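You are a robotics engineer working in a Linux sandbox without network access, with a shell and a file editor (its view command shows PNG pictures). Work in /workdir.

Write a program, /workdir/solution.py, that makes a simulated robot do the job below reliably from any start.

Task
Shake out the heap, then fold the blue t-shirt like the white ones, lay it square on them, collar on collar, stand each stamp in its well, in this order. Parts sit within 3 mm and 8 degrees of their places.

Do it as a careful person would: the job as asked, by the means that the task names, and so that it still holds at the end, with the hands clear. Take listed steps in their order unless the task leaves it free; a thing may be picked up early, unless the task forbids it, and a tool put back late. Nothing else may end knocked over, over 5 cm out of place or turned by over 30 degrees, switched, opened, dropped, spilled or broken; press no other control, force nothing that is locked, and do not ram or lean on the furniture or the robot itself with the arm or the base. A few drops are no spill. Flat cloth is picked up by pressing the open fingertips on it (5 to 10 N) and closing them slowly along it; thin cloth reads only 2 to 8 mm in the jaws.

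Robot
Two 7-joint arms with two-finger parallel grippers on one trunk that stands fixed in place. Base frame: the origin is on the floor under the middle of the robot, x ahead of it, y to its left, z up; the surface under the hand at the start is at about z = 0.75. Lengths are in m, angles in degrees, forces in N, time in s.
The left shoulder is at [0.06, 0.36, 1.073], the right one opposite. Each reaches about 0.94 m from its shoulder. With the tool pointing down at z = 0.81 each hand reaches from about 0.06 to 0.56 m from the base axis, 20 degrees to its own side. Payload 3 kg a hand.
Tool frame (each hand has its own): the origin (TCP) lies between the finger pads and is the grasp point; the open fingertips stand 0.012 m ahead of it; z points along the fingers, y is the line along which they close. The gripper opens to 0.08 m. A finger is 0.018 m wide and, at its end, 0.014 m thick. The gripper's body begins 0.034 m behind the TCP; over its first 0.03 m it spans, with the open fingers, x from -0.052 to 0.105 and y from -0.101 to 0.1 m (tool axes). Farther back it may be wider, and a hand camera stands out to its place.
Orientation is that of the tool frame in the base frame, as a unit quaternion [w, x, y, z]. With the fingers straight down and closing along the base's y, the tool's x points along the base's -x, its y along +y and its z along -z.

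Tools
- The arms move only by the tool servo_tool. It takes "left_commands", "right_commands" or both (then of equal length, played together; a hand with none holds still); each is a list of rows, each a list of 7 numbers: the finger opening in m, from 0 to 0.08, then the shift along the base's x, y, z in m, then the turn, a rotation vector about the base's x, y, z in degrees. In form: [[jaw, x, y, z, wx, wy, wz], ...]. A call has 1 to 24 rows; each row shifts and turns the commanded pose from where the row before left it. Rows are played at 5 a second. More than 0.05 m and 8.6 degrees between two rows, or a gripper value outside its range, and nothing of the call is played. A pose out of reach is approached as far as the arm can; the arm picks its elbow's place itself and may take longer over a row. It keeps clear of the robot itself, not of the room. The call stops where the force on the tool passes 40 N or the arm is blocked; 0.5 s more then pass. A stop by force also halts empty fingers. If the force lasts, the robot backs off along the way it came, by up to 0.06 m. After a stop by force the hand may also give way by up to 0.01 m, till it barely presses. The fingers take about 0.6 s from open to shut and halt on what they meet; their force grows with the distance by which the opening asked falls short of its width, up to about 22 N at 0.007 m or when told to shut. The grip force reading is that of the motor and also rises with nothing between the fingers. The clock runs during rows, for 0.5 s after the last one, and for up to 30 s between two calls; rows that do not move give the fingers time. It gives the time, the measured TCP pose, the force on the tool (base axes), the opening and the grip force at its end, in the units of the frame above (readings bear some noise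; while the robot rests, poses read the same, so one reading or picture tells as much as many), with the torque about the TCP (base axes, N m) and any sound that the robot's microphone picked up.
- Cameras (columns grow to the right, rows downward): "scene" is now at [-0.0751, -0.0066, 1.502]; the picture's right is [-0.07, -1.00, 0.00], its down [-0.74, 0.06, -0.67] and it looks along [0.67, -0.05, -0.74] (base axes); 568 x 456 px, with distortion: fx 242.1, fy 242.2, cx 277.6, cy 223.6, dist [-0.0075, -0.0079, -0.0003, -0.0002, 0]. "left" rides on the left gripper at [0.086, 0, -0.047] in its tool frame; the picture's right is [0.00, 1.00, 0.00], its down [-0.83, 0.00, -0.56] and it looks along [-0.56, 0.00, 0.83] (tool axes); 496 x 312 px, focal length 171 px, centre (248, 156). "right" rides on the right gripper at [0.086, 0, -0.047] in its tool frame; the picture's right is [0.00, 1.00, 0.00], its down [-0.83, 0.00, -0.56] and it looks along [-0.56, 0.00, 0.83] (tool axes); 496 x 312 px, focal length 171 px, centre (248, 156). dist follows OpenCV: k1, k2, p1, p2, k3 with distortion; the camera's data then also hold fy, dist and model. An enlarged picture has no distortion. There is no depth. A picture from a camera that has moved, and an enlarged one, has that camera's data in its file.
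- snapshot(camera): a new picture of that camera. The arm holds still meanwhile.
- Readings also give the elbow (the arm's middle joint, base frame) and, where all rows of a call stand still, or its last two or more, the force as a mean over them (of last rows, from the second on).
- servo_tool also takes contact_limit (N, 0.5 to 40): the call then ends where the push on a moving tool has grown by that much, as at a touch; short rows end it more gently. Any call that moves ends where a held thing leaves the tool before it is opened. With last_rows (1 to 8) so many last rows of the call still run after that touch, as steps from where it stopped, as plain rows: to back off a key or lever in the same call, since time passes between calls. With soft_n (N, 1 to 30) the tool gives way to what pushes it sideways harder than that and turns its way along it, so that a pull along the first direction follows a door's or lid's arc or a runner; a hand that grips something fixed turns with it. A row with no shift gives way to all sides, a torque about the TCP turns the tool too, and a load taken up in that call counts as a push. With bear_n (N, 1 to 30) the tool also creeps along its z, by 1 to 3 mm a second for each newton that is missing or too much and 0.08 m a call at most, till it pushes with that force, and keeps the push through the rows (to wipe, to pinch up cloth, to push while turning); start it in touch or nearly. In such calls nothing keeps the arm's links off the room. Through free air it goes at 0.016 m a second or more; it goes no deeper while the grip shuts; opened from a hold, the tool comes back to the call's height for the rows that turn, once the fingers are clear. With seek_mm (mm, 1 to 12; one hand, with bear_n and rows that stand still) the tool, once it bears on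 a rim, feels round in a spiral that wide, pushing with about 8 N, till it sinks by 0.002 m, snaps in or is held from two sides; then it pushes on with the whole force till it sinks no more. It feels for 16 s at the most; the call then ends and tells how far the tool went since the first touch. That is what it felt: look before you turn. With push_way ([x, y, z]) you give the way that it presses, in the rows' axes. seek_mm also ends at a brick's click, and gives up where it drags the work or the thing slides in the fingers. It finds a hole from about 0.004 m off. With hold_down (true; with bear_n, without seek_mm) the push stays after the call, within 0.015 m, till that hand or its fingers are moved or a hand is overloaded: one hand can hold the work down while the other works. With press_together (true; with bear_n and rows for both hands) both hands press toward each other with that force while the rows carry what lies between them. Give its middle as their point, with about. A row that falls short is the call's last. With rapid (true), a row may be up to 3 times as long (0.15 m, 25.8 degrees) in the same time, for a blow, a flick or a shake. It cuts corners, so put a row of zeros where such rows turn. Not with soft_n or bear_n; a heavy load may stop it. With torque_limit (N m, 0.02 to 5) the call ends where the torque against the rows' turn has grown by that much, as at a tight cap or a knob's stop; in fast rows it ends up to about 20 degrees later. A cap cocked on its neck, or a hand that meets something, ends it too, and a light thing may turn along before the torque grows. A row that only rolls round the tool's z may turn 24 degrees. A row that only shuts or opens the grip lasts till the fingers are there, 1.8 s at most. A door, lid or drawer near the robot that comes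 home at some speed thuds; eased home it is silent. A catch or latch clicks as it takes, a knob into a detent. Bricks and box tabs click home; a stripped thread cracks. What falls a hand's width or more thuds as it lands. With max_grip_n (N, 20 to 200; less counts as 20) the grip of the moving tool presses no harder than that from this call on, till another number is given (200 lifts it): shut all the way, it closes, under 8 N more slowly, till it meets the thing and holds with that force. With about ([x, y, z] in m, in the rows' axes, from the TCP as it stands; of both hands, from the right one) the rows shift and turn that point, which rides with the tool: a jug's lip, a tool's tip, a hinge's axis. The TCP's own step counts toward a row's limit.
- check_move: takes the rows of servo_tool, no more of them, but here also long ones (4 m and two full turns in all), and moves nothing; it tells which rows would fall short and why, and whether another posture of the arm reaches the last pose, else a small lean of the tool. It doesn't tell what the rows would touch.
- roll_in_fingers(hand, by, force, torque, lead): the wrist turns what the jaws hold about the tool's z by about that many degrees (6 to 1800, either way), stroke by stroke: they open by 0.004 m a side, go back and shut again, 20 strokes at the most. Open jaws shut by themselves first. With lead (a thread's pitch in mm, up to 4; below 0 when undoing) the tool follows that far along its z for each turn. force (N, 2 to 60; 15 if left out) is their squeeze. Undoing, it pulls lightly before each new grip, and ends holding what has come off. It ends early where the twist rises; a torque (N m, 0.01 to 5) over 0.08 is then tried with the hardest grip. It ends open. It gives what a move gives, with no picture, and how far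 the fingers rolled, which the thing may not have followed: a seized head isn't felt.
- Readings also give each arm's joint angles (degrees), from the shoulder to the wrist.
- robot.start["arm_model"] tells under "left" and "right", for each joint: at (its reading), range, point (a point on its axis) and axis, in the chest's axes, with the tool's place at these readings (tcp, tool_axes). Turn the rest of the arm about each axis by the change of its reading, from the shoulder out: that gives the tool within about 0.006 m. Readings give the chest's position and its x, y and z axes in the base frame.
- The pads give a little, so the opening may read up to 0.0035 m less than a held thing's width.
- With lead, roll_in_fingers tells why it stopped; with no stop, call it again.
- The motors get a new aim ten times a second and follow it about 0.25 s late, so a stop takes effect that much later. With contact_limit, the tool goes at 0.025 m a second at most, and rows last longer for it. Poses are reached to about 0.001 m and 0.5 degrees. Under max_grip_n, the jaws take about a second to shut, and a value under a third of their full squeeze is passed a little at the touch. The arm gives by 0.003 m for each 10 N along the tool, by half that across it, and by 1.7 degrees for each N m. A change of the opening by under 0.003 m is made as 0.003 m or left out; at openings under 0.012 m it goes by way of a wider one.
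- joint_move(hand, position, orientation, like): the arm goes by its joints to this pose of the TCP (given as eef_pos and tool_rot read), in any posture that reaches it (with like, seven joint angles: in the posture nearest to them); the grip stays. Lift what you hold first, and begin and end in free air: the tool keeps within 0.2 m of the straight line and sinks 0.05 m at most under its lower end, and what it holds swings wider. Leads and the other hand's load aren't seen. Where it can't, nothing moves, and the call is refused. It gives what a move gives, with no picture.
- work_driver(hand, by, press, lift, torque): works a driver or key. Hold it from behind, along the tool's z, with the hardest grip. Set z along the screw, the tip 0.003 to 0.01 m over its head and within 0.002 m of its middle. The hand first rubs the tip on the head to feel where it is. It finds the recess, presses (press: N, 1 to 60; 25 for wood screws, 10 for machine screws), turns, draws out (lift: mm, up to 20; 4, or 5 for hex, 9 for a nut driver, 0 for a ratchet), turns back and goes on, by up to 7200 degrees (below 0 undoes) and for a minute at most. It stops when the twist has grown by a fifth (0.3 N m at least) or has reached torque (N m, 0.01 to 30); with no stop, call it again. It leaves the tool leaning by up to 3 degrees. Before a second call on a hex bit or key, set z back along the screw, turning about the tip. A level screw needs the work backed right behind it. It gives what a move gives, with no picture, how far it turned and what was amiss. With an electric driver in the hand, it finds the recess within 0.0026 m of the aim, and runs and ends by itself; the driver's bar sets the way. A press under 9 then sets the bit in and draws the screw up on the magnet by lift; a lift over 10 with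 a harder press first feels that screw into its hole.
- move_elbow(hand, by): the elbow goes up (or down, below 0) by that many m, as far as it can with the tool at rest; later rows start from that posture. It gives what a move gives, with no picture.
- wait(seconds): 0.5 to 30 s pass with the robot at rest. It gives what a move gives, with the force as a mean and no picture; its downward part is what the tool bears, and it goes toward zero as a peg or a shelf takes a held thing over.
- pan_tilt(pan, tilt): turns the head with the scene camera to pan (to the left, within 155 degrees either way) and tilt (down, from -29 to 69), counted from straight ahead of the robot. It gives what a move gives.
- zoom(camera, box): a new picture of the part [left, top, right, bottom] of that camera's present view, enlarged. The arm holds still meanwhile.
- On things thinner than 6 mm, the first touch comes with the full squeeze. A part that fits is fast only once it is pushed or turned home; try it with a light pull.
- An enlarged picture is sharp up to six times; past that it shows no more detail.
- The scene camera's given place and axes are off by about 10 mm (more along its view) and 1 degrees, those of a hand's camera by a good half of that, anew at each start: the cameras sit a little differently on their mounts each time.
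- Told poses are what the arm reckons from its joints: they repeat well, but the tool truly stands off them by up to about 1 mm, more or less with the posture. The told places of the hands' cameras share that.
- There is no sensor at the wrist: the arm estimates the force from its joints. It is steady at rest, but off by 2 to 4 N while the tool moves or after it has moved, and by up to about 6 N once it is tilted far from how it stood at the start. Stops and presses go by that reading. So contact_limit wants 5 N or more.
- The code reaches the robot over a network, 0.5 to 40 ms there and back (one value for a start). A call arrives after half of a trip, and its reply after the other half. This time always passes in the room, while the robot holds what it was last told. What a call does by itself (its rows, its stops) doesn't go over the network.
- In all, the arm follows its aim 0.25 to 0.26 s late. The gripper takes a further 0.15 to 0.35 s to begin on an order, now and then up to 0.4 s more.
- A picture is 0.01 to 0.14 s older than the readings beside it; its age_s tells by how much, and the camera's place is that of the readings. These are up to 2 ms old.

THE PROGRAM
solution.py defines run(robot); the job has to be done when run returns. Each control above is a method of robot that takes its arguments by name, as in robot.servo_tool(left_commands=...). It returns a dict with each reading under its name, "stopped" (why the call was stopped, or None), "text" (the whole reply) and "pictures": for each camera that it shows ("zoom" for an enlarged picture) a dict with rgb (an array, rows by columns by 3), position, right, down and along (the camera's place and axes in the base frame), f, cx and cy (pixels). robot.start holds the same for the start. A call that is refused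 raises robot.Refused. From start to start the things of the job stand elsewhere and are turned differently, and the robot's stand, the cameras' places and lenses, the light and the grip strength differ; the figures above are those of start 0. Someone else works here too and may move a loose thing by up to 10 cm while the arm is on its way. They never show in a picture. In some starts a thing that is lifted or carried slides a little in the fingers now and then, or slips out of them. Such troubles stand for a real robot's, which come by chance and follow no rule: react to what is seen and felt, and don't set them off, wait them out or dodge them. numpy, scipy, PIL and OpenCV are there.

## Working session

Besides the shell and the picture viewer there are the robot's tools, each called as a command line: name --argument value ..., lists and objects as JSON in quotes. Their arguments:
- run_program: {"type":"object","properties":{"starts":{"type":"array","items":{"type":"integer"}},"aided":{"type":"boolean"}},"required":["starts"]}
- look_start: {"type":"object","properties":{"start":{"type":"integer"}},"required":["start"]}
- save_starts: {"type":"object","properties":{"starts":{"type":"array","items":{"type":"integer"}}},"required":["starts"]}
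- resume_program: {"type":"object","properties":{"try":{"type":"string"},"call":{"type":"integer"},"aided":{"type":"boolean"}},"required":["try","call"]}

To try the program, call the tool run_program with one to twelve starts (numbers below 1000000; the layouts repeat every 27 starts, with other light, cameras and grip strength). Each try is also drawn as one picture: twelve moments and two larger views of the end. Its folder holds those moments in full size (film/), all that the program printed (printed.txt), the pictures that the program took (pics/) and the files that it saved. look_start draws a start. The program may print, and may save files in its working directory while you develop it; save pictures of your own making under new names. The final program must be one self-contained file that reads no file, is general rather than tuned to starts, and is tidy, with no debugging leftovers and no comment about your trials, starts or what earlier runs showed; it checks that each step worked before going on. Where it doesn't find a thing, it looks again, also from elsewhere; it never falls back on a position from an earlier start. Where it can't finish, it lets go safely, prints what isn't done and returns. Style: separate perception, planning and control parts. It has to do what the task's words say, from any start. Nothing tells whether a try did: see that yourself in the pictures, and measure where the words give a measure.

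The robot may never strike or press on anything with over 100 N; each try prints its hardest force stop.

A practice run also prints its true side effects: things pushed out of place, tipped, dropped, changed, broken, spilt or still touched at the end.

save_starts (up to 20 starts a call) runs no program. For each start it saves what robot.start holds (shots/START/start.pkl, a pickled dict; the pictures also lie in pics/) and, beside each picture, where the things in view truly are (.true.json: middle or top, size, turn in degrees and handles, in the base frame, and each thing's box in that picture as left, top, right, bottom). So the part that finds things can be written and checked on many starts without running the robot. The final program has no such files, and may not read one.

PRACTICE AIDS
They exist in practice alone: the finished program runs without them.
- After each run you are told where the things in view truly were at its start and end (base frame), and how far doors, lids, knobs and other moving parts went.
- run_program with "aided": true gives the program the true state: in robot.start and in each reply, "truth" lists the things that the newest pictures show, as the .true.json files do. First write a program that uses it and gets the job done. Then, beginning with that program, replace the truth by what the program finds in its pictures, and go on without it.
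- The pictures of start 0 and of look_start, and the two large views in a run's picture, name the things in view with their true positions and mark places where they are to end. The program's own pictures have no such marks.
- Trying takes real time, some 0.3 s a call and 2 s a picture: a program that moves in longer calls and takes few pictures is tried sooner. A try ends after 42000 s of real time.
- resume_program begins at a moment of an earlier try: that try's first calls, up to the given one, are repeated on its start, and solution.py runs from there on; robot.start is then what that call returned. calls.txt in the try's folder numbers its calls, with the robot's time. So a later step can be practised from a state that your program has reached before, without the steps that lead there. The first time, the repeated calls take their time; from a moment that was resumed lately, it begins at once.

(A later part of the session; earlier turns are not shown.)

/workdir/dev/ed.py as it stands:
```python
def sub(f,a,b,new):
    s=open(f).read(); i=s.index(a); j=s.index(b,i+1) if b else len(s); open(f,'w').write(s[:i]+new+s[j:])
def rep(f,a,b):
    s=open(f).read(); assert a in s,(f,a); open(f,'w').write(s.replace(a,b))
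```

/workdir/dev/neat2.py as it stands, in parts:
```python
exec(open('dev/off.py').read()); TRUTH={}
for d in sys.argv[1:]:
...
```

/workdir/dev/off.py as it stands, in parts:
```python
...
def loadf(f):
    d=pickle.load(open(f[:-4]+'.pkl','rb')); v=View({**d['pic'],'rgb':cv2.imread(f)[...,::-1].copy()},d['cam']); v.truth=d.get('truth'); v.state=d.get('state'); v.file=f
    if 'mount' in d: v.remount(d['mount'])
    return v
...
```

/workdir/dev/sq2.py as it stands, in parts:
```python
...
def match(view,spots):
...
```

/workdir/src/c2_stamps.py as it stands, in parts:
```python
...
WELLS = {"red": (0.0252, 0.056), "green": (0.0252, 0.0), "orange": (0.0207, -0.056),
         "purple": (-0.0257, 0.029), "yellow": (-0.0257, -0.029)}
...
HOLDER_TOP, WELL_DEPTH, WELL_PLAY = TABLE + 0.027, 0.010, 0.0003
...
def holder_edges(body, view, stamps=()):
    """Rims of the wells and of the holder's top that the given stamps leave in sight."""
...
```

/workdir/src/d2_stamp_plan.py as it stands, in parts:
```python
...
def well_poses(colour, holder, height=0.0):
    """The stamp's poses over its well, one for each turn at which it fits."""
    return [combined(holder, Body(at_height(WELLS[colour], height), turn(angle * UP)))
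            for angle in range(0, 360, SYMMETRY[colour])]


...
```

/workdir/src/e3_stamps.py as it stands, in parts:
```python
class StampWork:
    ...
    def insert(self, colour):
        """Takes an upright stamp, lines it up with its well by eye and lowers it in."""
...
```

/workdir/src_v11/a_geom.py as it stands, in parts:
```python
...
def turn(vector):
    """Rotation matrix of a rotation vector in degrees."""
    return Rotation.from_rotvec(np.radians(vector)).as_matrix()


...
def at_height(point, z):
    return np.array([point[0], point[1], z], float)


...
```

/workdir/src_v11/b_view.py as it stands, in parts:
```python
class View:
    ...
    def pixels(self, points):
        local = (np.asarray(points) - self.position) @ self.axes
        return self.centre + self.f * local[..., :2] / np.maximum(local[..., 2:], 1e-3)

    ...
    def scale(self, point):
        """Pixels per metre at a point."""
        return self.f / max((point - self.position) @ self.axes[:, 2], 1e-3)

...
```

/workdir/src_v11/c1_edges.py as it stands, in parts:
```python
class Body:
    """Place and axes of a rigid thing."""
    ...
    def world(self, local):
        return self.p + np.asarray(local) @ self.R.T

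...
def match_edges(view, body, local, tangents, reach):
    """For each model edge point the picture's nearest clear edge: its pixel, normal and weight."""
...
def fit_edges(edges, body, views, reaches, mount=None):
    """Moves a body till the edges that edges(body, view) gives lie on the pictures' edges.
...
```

View /workdir/v/a.png

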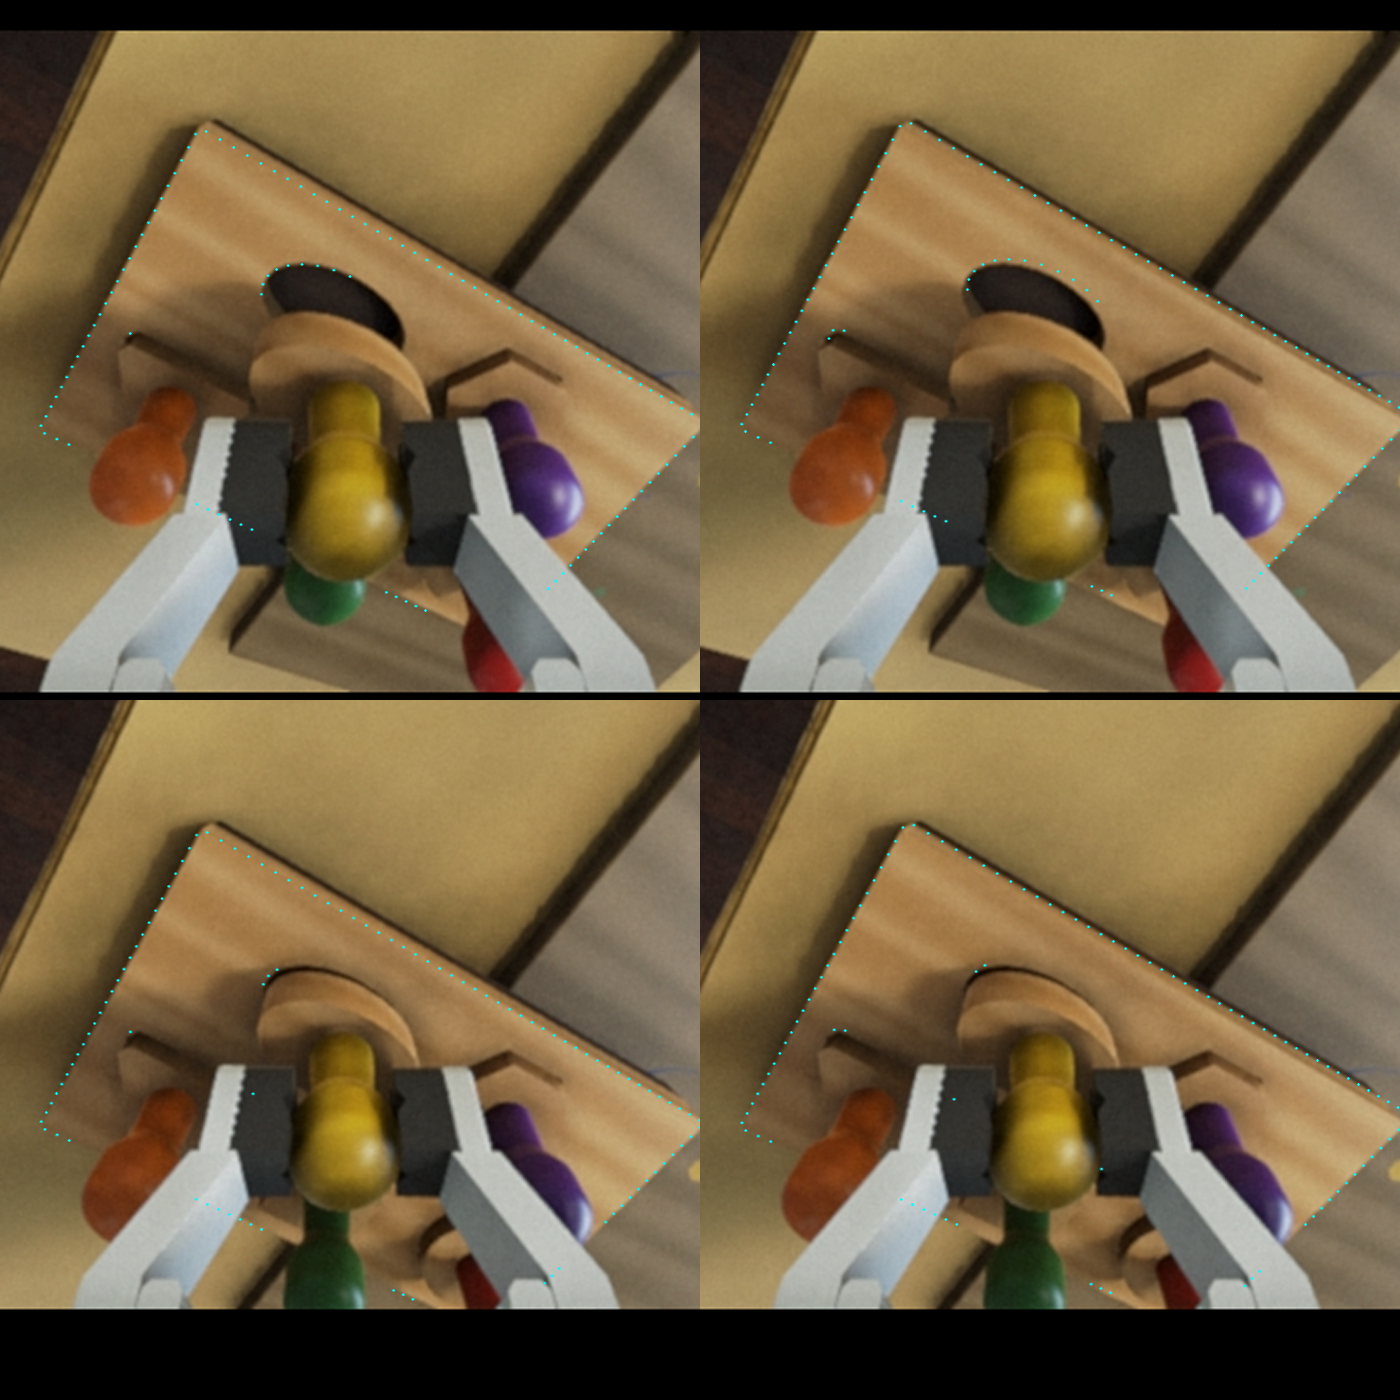

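```bash
cd /workdir; cat src/d1_reach.py src/e1_arms.py | cut -c1-190; grep -n "fit_edges" src/*.py | cut -c1-160
```

```text
TRAVEL_HEIGHT = TABLE + 0.11
SWING_HEIGHT = TABLE + 0.18
HAND_BALLS = np.array([[0, y, -0.067, 0.034] for y in (-0.072, -0.036, 0, 0.036, 0.072)]
                      + [[0.086, 0, -0.052, 0.026], [0.055, 0, -0.07, 0.022], [0, 0, -0.012, 0.024]]
                      + [[0, 0, z, 0.048] for z in (-0.125, -0.18, -0.245)])
ARM_BALLS = np.array([[s, 0, 0.055] for s in (0, 0.25, 0.5, 0.75, 1)] + [[s, 0.085, 0.045] for s in (0, 0.2, 0.4)])


def other_hand(hand):
    return HANDS[hand == "left"]


def arm_joints(hand, pose):
    """Elbow (held high) and wrist of an arm in this pose, and the level direction toward its inner side."""
    shoulder, pointing = SHOULDER[hand], pose.R[..., 2]
    flange = pose.p - 0.207 * pointing
    side = unit(np.cross(UP, flange - shoulder))
    wrist = flange + 0.088 * unit(np.cross(side, pointing))
    span = np.linalg.norm(wrist - shoulder, axis=-1, keepdims=True)
    line = (wrist - shoulder) / span
    along = np.clip((0.3266 ** 2 - 0.3928 ** 2 + span ** 2) / (2 * span), -0.326, 0.326)
    elbow = shoulder + along * line + np.sqrt(0.3266 ** 2 - along ** 2) * unit(UP - line * line[..., 2:])
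    return elbow, wrist, -SIDE[hand] * side


def balls_at(middles, radii):
    return np.concatenate([middles, np.broadcast_to(radii, middles.shape[:-1])[..., None]], axis=-1)


def tool_balls(pose, balls):
    return balls_at(pose.p[..., None, :] + balls[:, :3] @ pose.R.swapaxes(-1, -2), balls[:, 3])


def arm_balls(hand, pose):
    """Balls (x, y, z, radius) that cover hand and forearm, and the reach that the arm has to spare."""
    elbow, wrist, inward = (point[..., None, :] for point in arm_joints(hand, pose))
    forearm = balls_at(wrist + (elbow - wrist) * ARM_BALLS[:, :1] + inward * ARM_BALLS[:, 1:2], ARM_BALLS[:, 2])
    return (np.concatenate([tool_balls(pose, HAND_BALLS), forearm], axis=-2),
            0.715 - np.linalg.norm(wrist[..., 0, :] - SHOULDER[hand], axis=-1))


def ball_gap(balls, others):
    """The smallest gap between each set of balls and one set of others."""
    gaps = (cdist(balls.reshape(-1, 4)[:, :3], others[:, :3]) - others[:, 3]).min(axis=1)
    return (gaps.reshape(balls.shape[:-1]) - balls[..., 3]).min(axis=-1)


def wrist_middle(hand, point):
    """The hand's heading at which its wrist is halfway between the stops."""
    line = point - SHOULDER[hand]
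    return np.degrees(np.arctan2(line[..., 1], line[..., 0])) + 135 * SIDE[hand]


def wrist_room(hand, pose):
    """Degrees that the wrist can still roll before its stop."""
    return 164 - abs(pose.az - wrist_middle(hand, pose.p))


def plain_posture(hand, pose):
    """The joint angles for a pose, roughly, with the elbow high and neither upper arm nor forearm twisted."""
    elbow, wrist, inward = arm_joints(hand, pose)
    ahead = np.cross(UP, SIDE[hand] * inward)
    upper, fore, tool = (np.degrees(np.arctan2(np.sum(link * ahead, axis=-1), link[..., 2]))
                         for link in (elbow - SHOULDER[hand], wrist - elbow, pose.R[..., 2]))
    return (-SIDE[hand] * np.degrees(np.arctan2(ahead[..., 1], ahead[..., 0])), upper - 14.6, 0, (fore - upper + 26.7) % 360, 0,
            wrap(tool - fore - 12.1), SIDE[hand] * (pose.az - wrist_middle(hand, pose.p)) - 45)


def pose_cost(hand, pose, obstacles=None):
    """How awkward a pose is: near the end of the reach or of the wrist's roll or bend, tilted, or close to obstacles."""
    balls, spare = arm_balls(hand, pose)
    cost = ((pose.lean / 40) ** 2 + (pose.roll / 20) ** 2 + np.maximum(0, 10 - wrist_room(hand, pose)) / 12
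            + np.maximum(0, 0.015 - spare) * 200 + np.maximum(0, spare - 0.44) * 30
            + (np.maximum(0, -18 - plain_posture(hand, pose)[5]) / 6) ** 2)
    if obstacles is not None:
        fingers = np.array([[0, s * (pose.jaw / 2 + 0.008), z, 0.012] for s in (-1, 1) for z in (0.002, -0.015)])
        cost += np.maximum(0, 0.006 - ball_gap(np.concatenate([balls, tool_balls(pose, fingers)], axis=-2), obstacles)) * 500
    return cost


def viewing_poses(hand, point, height, side, wish, firmness, obstacles):
    """Poses, best first, from which the hand's camera sees a point clear of the fingers, side degrees off its middle."""
    options = []
    for az, lean in product(np.round(wish.az / 15) * 15 + np.arange(-360, 361, 15), (12, 0, -8, 24, 36)):
        R = Pose(point, az, lean).R
        sight = R @ CAMERA_AXES @ [np.tan(np.radians(side)), -0.3, 1.0]
        pose = Pose(point + sight * height / sight[2] - R @ CAMERA_IN_TOOL, az, lean)
        if wrist_room(hand, pose) > -5:
            unwished = abs(lean - wish.lean) / 30 + abs(az - wish.az) / 150
            options.append((pose_cost(hand, pose, obstacles) + firmness * unwished, pose))
    return [pose for _, pose in sorted(options, key=lambda option: option[0])]


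def sample_legs(start, legs):
    """The hands' poses, row by row, along legs."""
    hands = [hand for hand in HANDS if any(hand in leg for leg in legs)]
    now, path = dict(start), []
    for leg in legs:
        step, count = leg.get("step", 0.048), leg.get("rows", 1)
        spin = leg.get("spin", 8.0 if step <= 0.05 else 15.0)
        for hand in hands:
            a, b = now[hand], leg.get(hand, now[hand])
            angle = np.hypot(b.az - a.az, b.lean - a.lean) + abs(b.roll - a.roll)
            count = int(max(count, np.ceil(np.linalg.norm(b.p - a.p) / step - 1e-6), np.ceil(angle / spin)))
        path += [{hand: now[hand].toward(leg.get(hand, now[hand]), (i + 1) / count) for hand in hands}
                 for i in range(count)]
        now.update(path[-1])
    return path


def gap_along(start, legs):
    """The smallest gap between the arms along legs."""
    path = sample_legs(start, [{**leg, "step": 0.06, "spin": 20} for leg in legs])
    return min(ball_gap(*[arm_balls(hand, {**start, **poses}[hand])[0] for hand in HANDS]) for poses in path)


def travel_ways(start, goals):
    """Ways up, across and down to the goals, together or in turn; those that keep the arms well apart come first."""
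    def high(pose):
        return pose.but(z=max(pose.p[2], TRAVEL_HEIGHT))

    rise = {hand: high(start[hand]) for hand in goals if start[hand].p[2] < TRAVEL_HEIGHT - 0.015}
    across = {hand: high(goal) for hand, goal in goals.items()}
    down = {hand: goal for hand, goal in goals.items() if goal.p[2] < TRAVEL_HEIGHT}
    ways = [[across]]
    if len(goals) == 2:
        ways += [[{hand: across[hand]} for hand in order] for order in permutations(HANDS)]
        ways.sort(key=lambda way: -min(0.09, round(gap_along({**start, **rise}, way), 3)))
    return [[{**leg, "step": 0.035 if leg is down else 0.09} for leg in [rise, *way, down] if leg] for way in ways]


def travel_legs(start, goals):
    return travel_ways(start, goals)[0]


def parking_pose(hand, present):
    """A pose out of the way of the other arm and of the scene camera, far enough out that the upper arm leans forward."""
    if hand == "left":
        return Pose([0.63, 0.66, 1.08], np.clip(present.az, 5, 200))
    return Pose([0.67, -0.6, 1.06], np.clip(present.az, -200, -20))
class Trouble(Exception):
    """A step did not go as planned."""


class Arms:
    """Moves the hands along legs. A leg is a dict with the hands' goal poses and, if wanted,
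    step (m a row), spin (degrees a row) and rows (the least number of rows)."""

    def __init__(self, robot):
        self.robot, self.state = robot, dict(robot.start)
        self.pose = {}
        for hand in HANDS:
            tool = self.tool(hand)
            self.pose[hand] = Pose(tool.p, wrist_middle(hand, tool.p), jaw=min(0.08, self.width(hand))).fitted(tool.p, tool.R)

    def tool(self, hand):
        w, x, y, z = self.state[hand + "_tool_rot"]
        return Body(self.state[hand + "_eef_pos"], Rotation.from_quat([x, y, z, w]).as_matrix())

    def width(self, hand):
        return self.state[hand + "_width"]

    def force(self, hand):
        return np.array(self.state[hand + "_wrist_force"])

    def call(self, name, **arguments):
        try:
            reply = getattr(self.robot, name)(**arguments)
        except self.robot.Refused as refusal:
            raise Trouble(f"the robot refused {name}: {refusal}") from refusal
        self.state.update({key: value for key, value in reply.items() if key != "pictures"})
        return reply

    def commands(self, path):
        rows, before = {hand + "_commands": [] for hand in path[0]}, dict(self.pose)
        for poses in path:
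            for hand, pose in poses.items():
                step = (pose.jaw, *(pose.p - before[hand].p), *turn_vector(pose.R @ before[hand].R.T))
                rows[hand + "_commands"].append([float(value) for value in step])
            before.update(poses)
        return rows

    def can(self, *legs):
        """Whether the robot expects to follow these legs in full."""
        path = sample_legs(self.pose, [{**leg, "step": 0.5, "spin": 60, "rows": 1} for leg in legs])
        try:
            text = self.call("check_move", **self.commands(path[:24]))["text"]
        except Trouble:
            return False
        if "would fall short" in text: LOG("   check:", text[:200])  #D
        return "would fall short" not in text

    def miss(self, poses):
        """How far the hands are from poses; a degree counts as 2.8 mm."""
        return max(max(np.linalg.norm(self.tool(hand).p - pose.p), 0.0028 * np.linalg.norm(turn_vector(self.tool(hand).R @ pose.R.T)))
                   for hand, pose in poses.items())

    def attempt(self, *legs, **options):
        """Plays the legs, going on where a row falls a little short; False if the robot was stopped or missed the end."""
        path = sample_legs(self.pose, legs)
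        while path:
            part, path = path[:24], path[24:]
            rows = self.commands(part)
            table = np.concatenate(list(rows.values()))
            if np.linalg.norm(table[:, 1:4], axis=1).max() > 0.0499 or np.linalg.norm(table[:, 4:], axis=1).max() > 8.55:
                rows["rapid"] = True
            stopped = self.call("servo_tool", **rows, **options)["stopped"]
            self.pose.update(part[-1])
            if stopped or self.miss(part[-1]) > 0.014:
                row = np.argmin([self.miss(poses) for poses in part])
                LOG("   !!", row, len(part), round(self.miss(part[row]), 3), str(stopped)[:80], TEXT(self.state)[:150], STATE(self))  #D
                self.pose.update({hand: pose.fitted(self.tool(hand).p, self.tool(hand).R) for hand, pose in part[row].items()})
                if stopped or row == len(part) - 1 or self.miss(part[row]) > 0.03:
                    return False
                path = part[row + 1:] + path
        return True

    def run(self, *legs, **options):
        if not self.attempt(*legs, **options):
            raise Trouble("a hand could not follow its path")

    def way_to(self, goals):
        """Legs through free air to the goals, if possible such that the robot expects to follow them."""
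        ways = travel_ways(self.pose, goals)
        return next((way for way in ways if len(ways) == 1 or self.can(*way)), ways[0])

    def travel(self, still=0, **goals):
        self.run(*self.way_to(goals), *[goals] * still)

    def settle(self, hand, goal):
        """Brings the measured pose to the goal more closely than one move does."""
        for _ in range(2):
            tool, aim = self.tool(hand), self.pose[hand]
            miss, twist = goal.p - tool.p, goal.R @ tool.R.T
            if np.linalg.norm(miss * [1, 1, 0.3]) > 0.0005 or np.linalg.norm(turn_vector(twist)) > 0.7:
                self.run({hand: aim.fitted(aim.p + miss, twist @ aim.R), "rows": 2, "step": 0.008})

    def lift_elbow(self, hand):
        sag = arm_joints(hand, self.pose[hand])[0][2] - self.state[hand + "_elbow"][2]
        if sag > 0.04:
            self.call("move_elbow", hand=hand, by=float(sag))
            LOG("   elbow", hand, round(sag, 3), STATE(self))  #D

    def swing(self, hand, pose):
        """Takes an empty hand by its joints to a pose and the arm to its plain posture; False if the robot finds no way."""
        with suppress(Trouble):
            stopped = self.call("joint_move", hand=hand, like=[float(angle) for angle in plain_posture(hand, pose)], position=pose.p.tolist(),
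                                orientation=np.roll(Rotation.from_matrix(pose.R).as_quat(), 1).tolist())["stopped"]
            LOG("   swing", hand, stopped, np.round(self.state[hand + "_joint angles"]), round(self.miss({hand: pose}), 4))  #D
            pose = pose.but(jaw=self.pose[hand].jaw)
            self.pose[hand] = pose.fitted(self.tool(hand).p, self.tool(hand).R) if stopped else pose
            return not stopped
        LOG("   no swing", hand)  #D
        return False

    def unwind(self, hand):
        """Turns an upper arm or a forearm back that has wound up toward its stops; the hand must be empty."""
        joints, pose = self.state[hand + "_joint angles"], self.pose[hand]
        if abs(joints[2]) > (35 if joints[1] < 5 else 50) or abs(joints[4]) > 90:
            LOG("   unwind", hand, np.round(joints), pose.p.round(2))  #D
            if pose.p[2] < SWING_HEIGHT:
                self.attempt({hand: pose.but(z=SWING_HEIGHT)})
            self.swing(hand, self.pose[hand])

    def untangle(self, hands):
        """Parks empty hands that are stuck at a joint's stop or in each other's way."""
        def freed(hand):
            goal = parking_pose(hand, self.pose[hand])
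            return self.swing(hand, goal) or self.attempt({hand: goal})

        return all([freed(hand) for hand in [hand for hand in hands if not freed(hand)]])

    def let_go(self):
        """Puts down whatever the hands hold, opens them and raises them."""
        for hand in HANDS:
            pose = self.pose[hand]
            if pose.jaw < 0.002 and pose.p[2] > TABLE + 0.07 and self.width(hand) > 0.001:
                self.attempt({hand: pose.but(z=TABLE + 0.12 if pose.p[2] > TABLE + 0.12 else None)})
                self.attempt({hand: self.pose[hand].but(z=TABLE + 0.04)}, contact_limit=6)
        raised = []
        for hand in HANDS:
            opened = self.pose[hand].but(jaw=max(self.pose[hand].jaw, 0.04))
            raised.append(self.attempt({hand: opened}, {hand: opened.but(z=max(opened.p[2], SWING_HEIGHT))}))
        if not all(raised):
            self.untangle(HANDS)

    @contextmanager
    def recovering(self):
        """Frees the hands after a step that went wrong, so that it can be tried again."""
        try:
            yield
        except Trouble as trouble:
            LOG("TROUBLE", trouble)  #D
            self.let_go()

    def park(self, *hands):
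        goals = {hand: parking_pose(hand, self.pose[hand]) for hand in hands}
        if goals := {hand: goal for hand, goal in goals.items() if np.linalg.norm(goal.p - self.pose[hand].p) > 0.01}:
            if not self.attempt(*self.way_to(goals)) and not self.untangle(goals):
                raise Trouble("a hand could not be parked")
            for hand in goals:
                self.unwind(hand)
                self.lift_elbow(hand)


class Eyes:
    """Takes enlarged pictures of places, with the cameras' measured mounts."""

    def __init__(self, arms):
        self.arms = arms
        self.mounts = {camera: np.zeros(6) for camera in (*HANDS, "scene")}
        self.whole = {camera: View(arms.call("snapshot", camera=camera)["pictures"][camera], camera)
                      for camera in self.mounts}
        self.in_tool = {hand: relative(arms.tool(hand), Body(*self.whole[hand].told)) for hand in HANDS}

    def see(self, camera, point, size):
        """A view of the given size in metres around a point, from where the camera is."""
        whole = self.whole[camera]
        if camera in HANDS:
            place = combined(self.arms.tool(camera), self.in_tool[camera])
            whole.told = (place.p, place.R)
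        whole.remount(self.mounts[camera])
        full = np.array(whole.rgb.shape[1::-1])
        half = full * np.clip(size * whole.scale(point) / full[1], 1 / 6, 1) / 2
        middle = np.clip(whole.pixels(point), half, full - half)
        box = [int(round(value)) for value in (*(middle - half), *(middle + half))]
        picture = self.arms.call("zoom", camera=camera, box=box)["pictures"]["zoom"]
        KEEP(self, camera, picture)  #D
        return View(picture, camera, self.mounts[camera])

    def look(self, hand, point, size, height, side=0.0, az=None, lean=12.0):
        """Brings a hand's camera over a point and takes a view of it."""
        arms, other = self.arms, other_hand(hand)
        if abs(arms.state[hand + "_joint angles"][4]) > 90:
            arms.unwind(hand)
        wish = Pose(point, arms.pose[hand].az if az is None else az, lean)
        other_arm = arm_balls(other, arms.pose[other])[0] + [0, 0, 0, 0.05]
        for pose in viewing_poses(hand, point, height, side, wish, 1 if az is None else 3, other_arm)[:30:3]:
            if arms.can(*travel_legs(arms.pose, {hand: pose})):
                arms.travel(still=1, **{hand: pose})
                return self.see(hand, point, size)
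        raise Trouble("no view from the hand's camera can be reached")
src/c1_edges.py:58:def fit_edges(edges, body, views, reaches, mount=None):
src/c2_stamps.py:189:    return fit_edges(lambda b, view: stamp_edges(colour, b, view, holder), body, views, reaches)[:2]
src/c2_stamps.py:223:    return fit_edges(lambda b, view: holder_edges(b, view, stamps), body, views, reaches)[:2]
```

```bash
cd /workdir; for s in 210 211; do grep -B6 -A6 "TROUBLE" runs/028_start$s/log.txt | cut -c1-330; echo; done; grep -B3 -A3 "137/206" runs/028_start205/log.txt | cut -c1-500
```

```text
80/119     over 0.93 [-0.2  0.9  0.3]
86/126     carried 0.859 0.0194 23.9
93/138   inspect orange [0.5401 0.276  0.7501] 0 0.96 p33 true err [ 0.1 -3.1 -0.4] tilt 0
95/143   take red grasp [90.  2.  0.] put [ 82. -15.   0.] [0.61  0.277 0.792]
98/145     over 0.99 [0.2 0.2 0.7]
103/150    !! 5 17 0.005 stopped in row 6 (left hand): the held thing left the tool; the commanded pose i left joints allow a turn about the tool's z of: [200.0, -170.0] l [0.397, 0.065, 0.839] w=0.0 F=[-0.9, 0.3, -0.6] q=[-6, 14, 43, 147, -20, 23, -37] | r [0.669, -0.602, 1.06] w=0.0799 F=[0.6, -0.9, -0.4] q=[-9, 20, -14, 94, 5
103/150 TROUBLE a hand could not follow its path
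109/158   inspect red [ 0.3399 -0.0141  0.7722] 105 0.91 p37 true err [-0.1  1.9  0.4] tilt 106
112/162 FORCED
112/162   take red grasp [63.  0.  0.] put [225.  -0.   0.] [0.41  0.286 0.77 ]
114/165     over 0.94 [ 0.6  0.2 -0. ]
121/176     carried 0.829 0.0194 24.1
127/187   inspect red [0.3941 0.265  0.7725] 106 0.81 p41 true err [-0.6  1.3  0.4] tilt 106
130/193   take purple grasp [90.  5.  0.] put [100. -15.  -0.] [0.61  0.277 0.792]
134/196     over 1.0 [0.1 0.3 0.2]
138/202    !! 6 16 0.004 stopped in row 7 (left hand): the held thing left the tool; the commanded pose i left joints allow a turn about the tool's z of: [200.0, -220.0] l [0.476, 0.097, 0.838] w=0.0 F=[1.2, 1.0, 0.0] q=[7, 17, 24, 140, -12, 25, -46] | r [0.67, -0.601, 1.06] w=0.0799 F=[0.2, 0.1, -0.1] q=[-9, 20, -14, 94, 5, 67,
138/202 TROUBLE a hand could not follow its path
144/209   inspect purple [0.4653 0.0046 0.7698] 103 0.93 p45 true err [ 0.3  1.5 -0.1] tilt 104
146/213   take purple grasp [111.  45.   0.] put [121. -36.   0.] [0.608 0.281 0.796]
148/215     over 0.99 [ 0.1 -0.3  0.3]
155/225     carried 0.829 0.0197 24.0
161/232    elbow left 0.046 l [0.609, 0.28, 0.86] w=0.0356 F=[0.5, -1.0, 1.0] q=[-43, 28, 50, 134, 52, 12, -109] | r [0.67, -0.601, 1.06] w=0.0799 F=[-0.4, -0.2, -0.1] q=[-10, 20, -14, 94, 5, 67, -130]
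165/238   inspect purple [0.6008 0.291  0.7503] 0 0.99 p49 true err [-0.1  1.9 -0.2] tilt 0

94/143     over 1.0 [0.4 0.2 0.3]
99/150     carried 0.859 0.0194 29.2
106/161   inspect red [0.4993 0.3249 0.7504] 0 0.93 p37 true err [-0.6 -0.2 -0.1] tilt 0
108/166   take orange grasp [90.  6. -1.] put [ 85. -15.   0.] [0.71  0.325 0.792]
111/168     over 0.93 [ 0.3 -0.6  0.2]
116/175    !! 7 15 0.012 stopped in row 8 (left hand): the held thing left the tool; the commanded pose i left joints allow a turn about the tool's z of: [170.0, -230.0] l [0.604, 0.171, 0.84] w=0.0 F=[-0.7, -0.2, -1.0] q=[50, 29, -31, 121, 30, 36, -94] | r [0.67, -0.599, 1.06] w=0.08 F=[-0.5, -0.3, -1.5] q=[-3, 20, -21, 94, 8, 
116/175 TROUBLE a hand could not follow its path
121/183   inspect orange [0.5347 0.1005 0.7783] 114 0.94 p41 true err [-4.6  0.1  2.8] tilt 114
123/186 FORCED
123/186   take orange grasp [74.  0.  0.] put [225.  -0.   0.] [0.719 0.334 0.772]
125/188     over 0.95 [-1.6  2.9 -4.2]
132/200     carried 0.829 0.0192 29.5
137/207    elbow left 0.061 l [0.719, 0.335, 0.859] w=0.036 F=[-0.1, 0.0, -1.7] q=[20, 36, -20, 102, 16, 45, 37] | r [0.67, -0.599, 1.06] w=0.08 F=[0.1, 0.3, 0.0] q=[-3, 20, -21, 94, 8, 67, -161]

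126/191   take yellow grasp [-31. -16.   0.] put [33. 60.  0.] [0.872 0.359 0.795]
129/195     over 0.97 [-0.  -0.9 -0.1]
135/204     carried 0.829 0.0196 22.3
137/206    !! 0 6 0.004 stopped in row 6 (left hand): the arm was blocked (forearm on something outside) left joints allow a turn about the tool's z of: [150.0, -270.0] the left forearm leant on something, up to 45 N hardest press of base, trunk or arm so l [0.875, 0.357, 0.813] w=0.0196 F=[-0.2, 0.5, -1.1] q=[46, 89, -60, 79, 43, 0, -139] | r [0.669, -0.599, 1.059] w=0.0801 F=[-0.9, 0.4, -0.2] q=[-25, 19, 4, 94, -2, 66, -171]
141/212    elbow left 0.074 l [0.875, 0.357, 0.858] w=0.0357 F=[-0.4, 1.2, 0.7] q=[38, 69, -54, 83, -43, 1, -74] | r [0.67, -0.599, 1.059] w=0.0801 F=[-0.4, 0.3, 0.3] q=[-25, 19, 4, 94, -2, 66, -171]
144/218   inspect yellow [0.8633 0.3378 0.7631] 82 0.97 p44 true err [0.3 0.3 0.6] tilt 82
147/222   take yellow grasp [51. 37.  0.] put [154. -36.   0.] [0.872 0.303 0.795]
```

```bash
cd /workdir; python - <<'E'
import sys; sys.path.insert(0,'dev')
from ed import *
f='src/c1_edges.py'
s=open(f).read()
i=s.index('def fit_edges')
s=s[:i]+'''def fit_edges(edges, body, views, reaches, shift=0.01, twist=15.0):
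    """Moves a body till the edges that edges(body, view) gives lie on the pictures' edges.

    Shift and twist tell how far it is likely to be off. Returns the body and the share of matched edges."""
    start, spread, x = body, np.repeat([shift, twist], 3), np.zeros(6)
    for reach in reaches:
        matches = []
        for view in views:
            local, tangents = edges(body, view)
            matches.append((view, local, *match_edges(view, body, local, tangents, reach)))

        def misses(x):
            moved = start.moved(x)
            return np.concatenate([np.sum((view.pixels(moved.world(local)) - found) * normals, axis=1) / view.scale(body.p)
                                   for view, local, found, normals, _ in matches])

        weights = np.concatenate([match[4] for match in matches])
        x = least_squares(lambda x: np.r_[misses(x) * weights / (0.2 * reach), x / spread],
                          x, x_scale=spread, loss="cauchy", max_nfev=12).x
        share = np.mean(weights * (np.abs(misses(x)) < 0.0007))
        body = start.moved(x)
    return body, share
'''
open('/tmp/new_edges.py','w').write(s)
E
cat > /tmp/b.py <<'E'
exec(open('dev/off.py').read())
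old_fit=fit_edges
exec(open('/tmp/new_edges.py').read().split('def fit_edges')[1].join(['def fit_edges2','']))
def edges2(body,view,stamps):
    local,ways=holder_edges(body,view,stamps)
    cam=body.local(view.position); half=np.array([0.054,0.086])
    facing=((np.abs(local[:,:2])>half-1e-4)&(cam[:2]*np.sign(local[:,:2])>half)).any(axis=1)
    return local[~facing],ways[~facing]
num=lambda s:np.array([float(x) for x in re.findall(r'-?\d+\.?\d*(?:e-?\d+)?',s)])
res=[]
for run in sorted(glob.glob('runs/028_start*')+glob.glob('runs/027_start*')):
    files=sorted(glob.glob(run+'/p*_insert.png')); k=0; seated=[]; seq=[]; seqs={}
    for line in open(run+'/log.txt'):
        t=line.split(None,1)[1] if ' ' in line.strip() else ''
        m=re.match(r'holder (\[.*?\]) (\[.*?\])',t)
        if m: H=Body(num(m[1]),turn(num(m[2]))); continue
        m=re.match(r'take (\w+) grasp',t)
        if m: colour=m[1]; n=0; continue
        m=re.match(r'holder ([\d.]+) (\[.*?\]) (\[.*?\])',t)
        if m: cur=(files[k],H,H.moved(np.r_[num(m[2])/1000,num(m[3])]),list(seated),n); k+=1; n+=1; continue
        m=re.match(r'depth (-?[\d.]+)',t)
        if m:
            ok=float(m[1])>7; seqs.setdefault(colour,[]).append((cur,ok))
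            if ok: seated.append(colour)
    for colour,seq in seqs.items():
        w=at_height(WELLS[colour],0)
        (f,H,old,_,n),ok=seq[-1]
        ref=old.world(w) if ok and n<3 else None
        for (f,H,old,sd,n),ok in seq:
            v=loadf(f); st=[well_poses(c,H,-WELL_DEPTH)[0] for c in sd]+[well_poses(colour,H,0.003)[0]]
            out=[H.world(w),old.world(w)]; sh=[]
            for sp,tw in ((0.01,15),(0.0005,0.3),(0.0002,0.1)):
                h,s=fit_edges2(lambda b,view:edges2(b,view,st),H,[v],(0.002,0.0015,0.001),sp,tw); out.append(h.world(w)); sh.append(s)
            d=np.array(out)[:,:2]-(ref if ref is not None else out[0])[:2]
            res.append((ref is not None,ok,np.linalg.norm(d,axis=1)*1000,sh))
            if not ok or len(seq)>1: print(run[-7:],colour[:3],n,'ok ' if ok else 'BAD','ref' if ref is not None else '2v ',' '.join(f'({x*1000:4.1f},{y*1000:4.1f})' for x,y in d),np.round(sh,2))
A=np.array([r[2] for r in res if r[0] and r[1]]); print(len(A),A.mean(0),np.percentile(A,90,axis=0),A.max(0)); print(np.min([r[3] for r in res],axis=0))
E
python /tmp/b.py
```

```text
start28 ora 1 BAD ref ( 0.1, 0.5) ( 0.1,-0.2) ( 0.1,-0.2) ( 0.1,-0.2) ( 0.1,-0.2) [1. 1. 1.]
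start28 ora 2 ok  ref ( 0.1, 0.5) ( 0.0, 0.0) (-0.0,-0.0) (-0.0,-0.0) (-0.0, 0.0) [1. 1. 1.]
start28 pur 1 BAD 2v  ( 0.0, 0.0) (-0.2, 0.8) ( 0.0, 0.5) ( 0.0, 0.2) ( 0.0, 0.0) [0.7  0.71 0.71]
start28 pur 2 BAD 2v  ( 0.0, 0.0) (-0.2, 1.4) ( 0.9, 0.2) ( 0.2, 0.6) ( 0.1, 0.1) [0.66 0.69 0.71]
start28 pur 3 BAD 2v  ( 0.0, 0.0) (-0.1, 1.2) (-0.2, 1.3) ( 0.1, 0.3) ( 0.1, 0.1) [0.7 0.7 0.7]
start28 pur 4 ok  2v  ( 0.0, 0.0) (-0.3, 1.6) ( 0.0, 1.5) ( 0.0, 0.8) ( 0.0, 0.1) [0.7  0.71 0.7 ]
start28 yel 1 BAD ref ( 0.3,-0.1) ( 1.4, 0.4) (-0.1,-0.2) ( 0.0,-0.1) ( 0.0,-0.1) [0.81 0.8  0.81]
start28 yel 2 ok  ref ( 0.3,-0.1) ( 0.0, 0.0) (-0.2,-0.2) (-0.1,-0.1) (-0.1,-0.1) [0.84 0.84 0.84]
start34 red 1 BAD ref ( 0.5,-0.2) (-0.0, 0.1) (-0.2,-0.1) (-0.2,-0.1) (-0.2,-0.1) [0.76 0.74 0.76]
start34 red 2 ok  ref ( 0.5,-0.2) ( 0.0, 0.0) (-0.1,-0.1) (-0.1,-0.1) (-0.1,-0.1) [0.73 0.74 0.73]
start35 red 1 BAD ref (-1.6,-0.1) ( 0.2, 0.2) ( 0.3, 0.3) ( 0.3, 0.2) ( 0.3, 0.2) [0.81 0.81 0.81]
start35 red 2 ok  ref (-1.6,-0.1) ( 0.0, 0.0) ( 0.1, 0.0) ( 0.1, 0.0) ( 0.1, 0.0) [0.78 0.78 0.78]
start35 pur 1 ok  ref ( 0.3,-3.3) ( 2.0,-1.9) ( 1.9,-2.0) ( 1.9,-2.1) ( 1.9,-2.2) [0.71 0.7  0.71]
start35 pur 1 ok  ref ( 0.6,-2.3) ( 0.0, 0.0) (-0.1,-0.0) (-0.1,-0.0) (-0.0,-0.0) [0.89 0.9  0.89]
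start38 ora 1 BAD ref ( 0.5, 0.4) ( 1.9, 0.3) (-0.8, 0.2) (-0.6, 0.2) (-0.0, 0.5) [0.9  0.93 0.95]
start38 ora 2 BAD ref ( 0.5, 0.4) ( 3.3, 1.7) (-0.6, 0.1) ( 0.3, 0.5) ( 0.4, 0.5) [0.89 0.9  0.9 ]
start38 ora 3 BAD ref ( 0.5, 0.4) ( 2.4, 1.2) (-0.3, 0.4) (-0.1, 0.5) ( 0.4, 0.8) [0.86 0.87 0.89]
start38 ora 4 BAD ref ( 0.5, 0.4) ( 2.7, 1.0) ( 0.3, 0.4) ( 0.5, 0.5) ( 0.5, 0.5) [0.87 0.88 0.88]
start38 ora 1 ok  ref ( 0.6, 0.4) ( 0.0, 0.0) (-0.2, 0.6) (-0.2, 0.6) (-0.1, 0.5) [0.91 0.91 0.9 ]
start41 red 1 BAD ref (-0.6, 0.8) (-0.2, 0.0) (-0.3,-0.2) (-0.3,-0.2) (-0.2,-0.0) [0.85 0.85 0.85]
start41 red 2 ok  ref (-0.6, 0.8) ( 0.0, 0.0) (-0.2,-0.2) (-0.1,-0.1) (-0.1,-0.0) [0.84 0.84 0.84]
start42 ora 1 BAD ref (-0.1, 0.2) (-0.1, 0.2) (-0.1, 0.2) (-0.1, 0.2) (-0.1, 0.2) [0.98 0.97 0.99]
start42 ora 2 ok  ref (-0.1, 0.2) ( 0.0, 0.0) ( 0.0, 0.1) ( 0.0, 0.1) ( 0.0, 0.1) [1. 1. 1.]
tart200 gre 1 BAD ref (-0.4,-0.3) ( 1.1,-0.4) (-0.3,-0.2) (-0.4,-0.2) (-0.4,-0.2) [0.86 0.86 0.86]
tart200 gre 2 BAD ref (-0.4,-0.3) ( 0.8,-0.7) (-0.5,-0.5) (-0.5,-0.5) (-0.5,-0.5) [0.85 0.84 0.84]
tart200 gre 3 BAD ref (-0.4,-0.3) ( 1.6,-0.5) ( 0.1,-0.4) ( 0.1,-0.4) ( 0.1,-0.4) [0.84 0.84 0.82]
tart200 gre 4 BAD ref (-0.4,-0.3) ( 1.1,-0.8) (-0.1,-0.6) (-0.1,-0.6) (-0.2,-0.6) [0.82 0.82 0.82]
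tart200 gre 1 ok  ref (-0.2,-0.2) ( 0.0, 0.0) (-0.0, 0.1) ( 0.0, 0.1) (-0.0, 0.1) [0.97 0.97 0.96]
tart203 gre 1 BAD 2v  ( 0.0, 0.0) ( 0.1, 0.7) (-0.1, 0.7) (-0.2, 0.7) (-0.1, 0.7) [0.79 0.79 0.79]
tart203 gre 2 BAD 2v  ( 0.0, 0.0) ( 1.8, 0.6) (-0.1, 0.8) (-0.1, 0.7) (-0.1, 0.7) [0.8  0.78 0.79]
tart203 gre 3 BAD 2v  ( 0.0, 0.0) ( 0.1, 0.6) (-0.3, 0.6) (-0.2, 0.6) (-0.2, 0.6) [0.8 0.8 0.8]
tart203 gre 4 ok  2v  ( 0.0, 0.0) ( 0.2, 0.6) (-0.2, 0.6) (-0.2, 0.6) (-0.1, 0.6) [0.75 0.75 0.75]
tart203 yel 1 BAD ref (-0.5, 0.5) (-0.2,-0.0) (-0.5,-0.0) (-0.5, 0.0) (-0.5, 0.0) [1. 1. 1.]
tart203 yel 2 ok  ref (-0.5, 0.5) ( 0.0, 0.0) (-0.4,-0.2) (-0.4,-0.1) (-0.4,-0.0) [0.98 0.98 0.98]
tart203 ora 1 BAD ref ( 0.3, 0.5) ( 5.9, 4.1) ( 0.2,-0.1) ( 0.1,-0.2) ( 0.2, 0.4) [0.84 0.87 0.87]
tart203 ora 2 BAD ref ( 0.3, 0.5) ( 6.2, 4.3) ( 1.7, 1.4) ( 1.3, 0.6) ( 0.5, 0.3) [0.85 0.84 0.83]
tart203 ora 3 BAD ref ( 0.3, 0.5) ( 5.9, 4.1) ( 1.0, 1.3) ( 0.6, 0.6) ( 0.4, 0.4) [0.86 0.86 0.64]
tart203 ora 4 BAD ref ( 0.3, 0.5) ( 5.3, 2.1) ( 0.8, 0.4) ( 0.7, 0.4) ( 0.4, 0.4) [0.83 0.83 0.83]
tart203 ora 1 ok  ref (-0.3, 0.1) ( 0.0, 0.0) ( 0.7,-0.0) ( 0.0,-0.1) ( 0.1, 0.1) [0.89 0.88 0.88]
tart204 ora 1 BAD ref (-0.3,-0.2) ( 0.2, 0.3) ( 0.0, 0.2) ( 0.0, 0.2) ( 0.0, 0.2) [0.91 0.91 0.91]
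tart204 ora 2 ok  ref (-0.3,-0.2) ( 0.0, 0.0) (-0.2,-0.1) (-0.2,-0.0) (-0.2,-0.0) [0.92 0.92 0.92]
tart205 yel 1 BAD 2v  ( 0.0, 0.0) ( 3.2,-0.7) ( 0.2,-0.4) ( 0.2,-0.4) ( 0.1,-0.4) [0.87 0.87 0.87]
tart205 yel 2 BAD 2v  ( 0.0, 0.0) ( 3.0,-0.3) (-0.2,-0.3) ( 0.1,-0.2) ( 0.0,-0.2) [0.86 0.88 0.88]
tart205 yel 3 BAD 2v  ( 0.0, 0.0) ( 2.7,-0.4) (-0.5,-0.4) ( 0.0,-0.3) ( 0.1,-0.3) [0.86 0.86 0.86]
tart205 yel 4 BAD 2v  ( 0.0, 0.0) ( 3.0,-0.1) ( 0.3,-0.1) ( 0.1,-0.1) (-0.0,-0.1) [0.91 0.92 0.92]
tart205 yel 1 BAD 2v  ( 0.0, 0.0) ( 3.8,-0.6) ( 0.1,-0.1) ( 0.2,-0.0) ( 0.1,-0.0) [0.86 0.84 0.86]
tart205 yel 2 BAD 2v  ( 0.0, 0.0) ( 3.9,-0.4) (-0.5, 0.1) (-0.0, 0.0) ( 0.0, 0.0) [0.84 0.84 0.84]
tart205 yel 3 BAD 2v  ( 0.0, 0.0) ( 3.2,-0.3) (-0.1, 0.2) ( 0.1, 0.1) ( 0.3, 0.1) [0.83 0.83 0.85]
tart205 yel 4 BAD 2v  ( 0.0, 0.0) ( 3.8,-0.6) ( 0.5,-0.1) ( 0.2,-0.1) ( 0.1,-0.1) [0.84 0.84 0.84]
tart205 yel 1 BAD 2v  ( 0.0, 0.0) ( 3.6,-0.6) ( 0.4,-0.1) ( 0.4,-0.1) ( 0.3,-0.1) [0.87 0.87 0.85]
tart205 yel 2 BAD 2v  ( 0.0, 0.0) ( 3.5,-0.8) (-0.2,-0.3) (-0.1,-0.3) (-0.0,-0.3) [0.87 0.87 0.87]
tart205 yel 3 BAD 2v  ( 0.0, 0.0) ( 3.4,-0.6) ( 0.1,-0.1) ( 0.1,-0.1) (-0.0,-0.0) [0.87 0.87 0.87]
tart205 yel 4 BAD 2v  ( 0.0, 0.0) ( 3.8,-0.9) ( 1.0,-0.3) ( 0.3,-0.2) ( 0.0,-0.1) [0.83 0.84 0.84]
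tart205 yel 1 BAD 2v  ( 0.0, 0.0) ( 3.2,-0.2) (-0.0, 0.2) ( 0.0, 0.2) ( 0.0, 0.3) [0.84 0.85 0.84]
tart205 yel 2 BAD 2v  ( 0.0, 0.0) ( 3.2,-0.1) (-0.3, 0.4) (-0.1, 0.4) (-0.0, 0.3) [0.86 0.86 0.85]
tart205 yel 3 BAD 2v  ( 0.0, 0.0) ( 3.7,-0.2) ( 0.8, 0.3) ( 0.6, 0.3) ( 0.7, 0.2) [0.85 0.87 0.85]
tart205 yel 4 BAD 2v  ( 0.0, 0.0) ( 3.2,-0.5) ( 0.4,-0.1) ( 0.3,-0.1) ( 0.1,-0.0) [0.85 0.86 0.85]
tart206 yel 1 BAD ref (-0.4, 0.3) (-0.2, 0.0) ( 1.3,-0.2) (-0.0, 0.0) (-0.3, 0.0) [0.9  0.88 0.89]
tart206 yel 2 ok  ref (-0.4, 0.3) ( 0.0, 0.0) ( 0.4, 0.0) (-0.1, 0.1) (-0.3, 0.0) [0.9  0.92 0.9 ]
tart208 red 1 BAD ref (-1.0, 0.1) (-0.0,-0.1) (-0.2,-0.1) (-0.2,-0.1) (-0.2,-0.1) [0.85 0.84 0.84]
tart208 red 2 ok  ref (-1.0, 0.1) ( 0.0, 0.0) (-0.2,-0.0) (-0.2,-0.0) (-0.3,-0.0) [0.83 0.83 0.83]
tart208 pur 1 BAD ref (-1.1, 0.2) ( 0.0, 0.2) ( 0.0, 0.2) ( 0.0, 0.2) ( 0.0, 0.1) [0.97 0.97 0.97]
tart208 pur 2 ok  ref (-1.1, 0.2) ( 0.0, 0.0) (-0.0, 0.0) (-0.0,-0.0) (-0.0, 0.0) [0.97 0.97 0.97]
tart209 red 1 BAD ref (-0.7, 0.1) (-0.3,-0.1) (-0.3,-0.1) (-0.3,-0.1) (-0.3,-0.0) [0.55 0.55 0.57]
tart209 red 2 ok  ref (-0.7, 0.1) ( 0.0, 0.0) ( 0.0,-0.0) ( 0.0,-0.0) ( 0.0, 0.0) [0.61 0.61 0.61]
tart209 yel 1 BAD 2v  ( 0.0, 0.0) ( 0.8,-0.4) ( 0.1,-0.1) ( 0.1,-0.2) ( 0.0,-0.2) [0.92 0.94 0.9 ]
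tart209 yel 2 BAD 2v  ( 0.0, 0.0) ( 0.6,-0.1) (-0.1, 0.1) (-0.1, 0.1) (-0.1,-0.0) [0.92 0.9  0.92]
tart209 yel 3 BAD 2v  ( 0.0, 0.0) ( 0.4,-0.3) (-0.4,-0.0) (-0.2,-0.1) (-0.1,-0.1) [0.91 0.91 0.91]
tart209 yel 4 ok  2v  ( 0.0, 0.0) ( 0.9,-0.2) ( 0.1,-0.0) ( 0.0,-0.0) (-0.0,-0.0) [0.93 0.93 0.95]
tart210 ora 1 BAD ref ( 0.5, 0.1) ( 0.3, 0.6) ( 0.4, 0.6) ( 0.4, 0.6) ( 0.4, 0.6) [0.99 0.99 0.99]
tart210 ora 2 ok  ref ( 0.5, 0.1) ( 0.0, 0.0) ( 0.1, 0.0) ( 0.1, 0.0) ( 0.1, 0.0) [0.98 0.98 0.98]
tart211 red 1 BAD ref (-0.2,-0.0) (-0.1,-0.0) (-0.2,-0.0) (-0.2,-0.0) (-0.2, 0.0) [0.92 0.92 0.92]
tart211 red 2 ok  ref (-0.2,-0.0) ( 0.0, 0.0) (-0.0, 0.0) (-0.0, 0.0) (-0.0, 0.0) [0.92 0.92 0.92]
106 [0.6868 0.0258 0.43   0.296  0.2942] [1.1137 0.     0.9965 0.7214 0.6575] [3.3384 2.7332 4.2773 2.7889 2.8683]
[0.5517 0.5519 0.5688]
```

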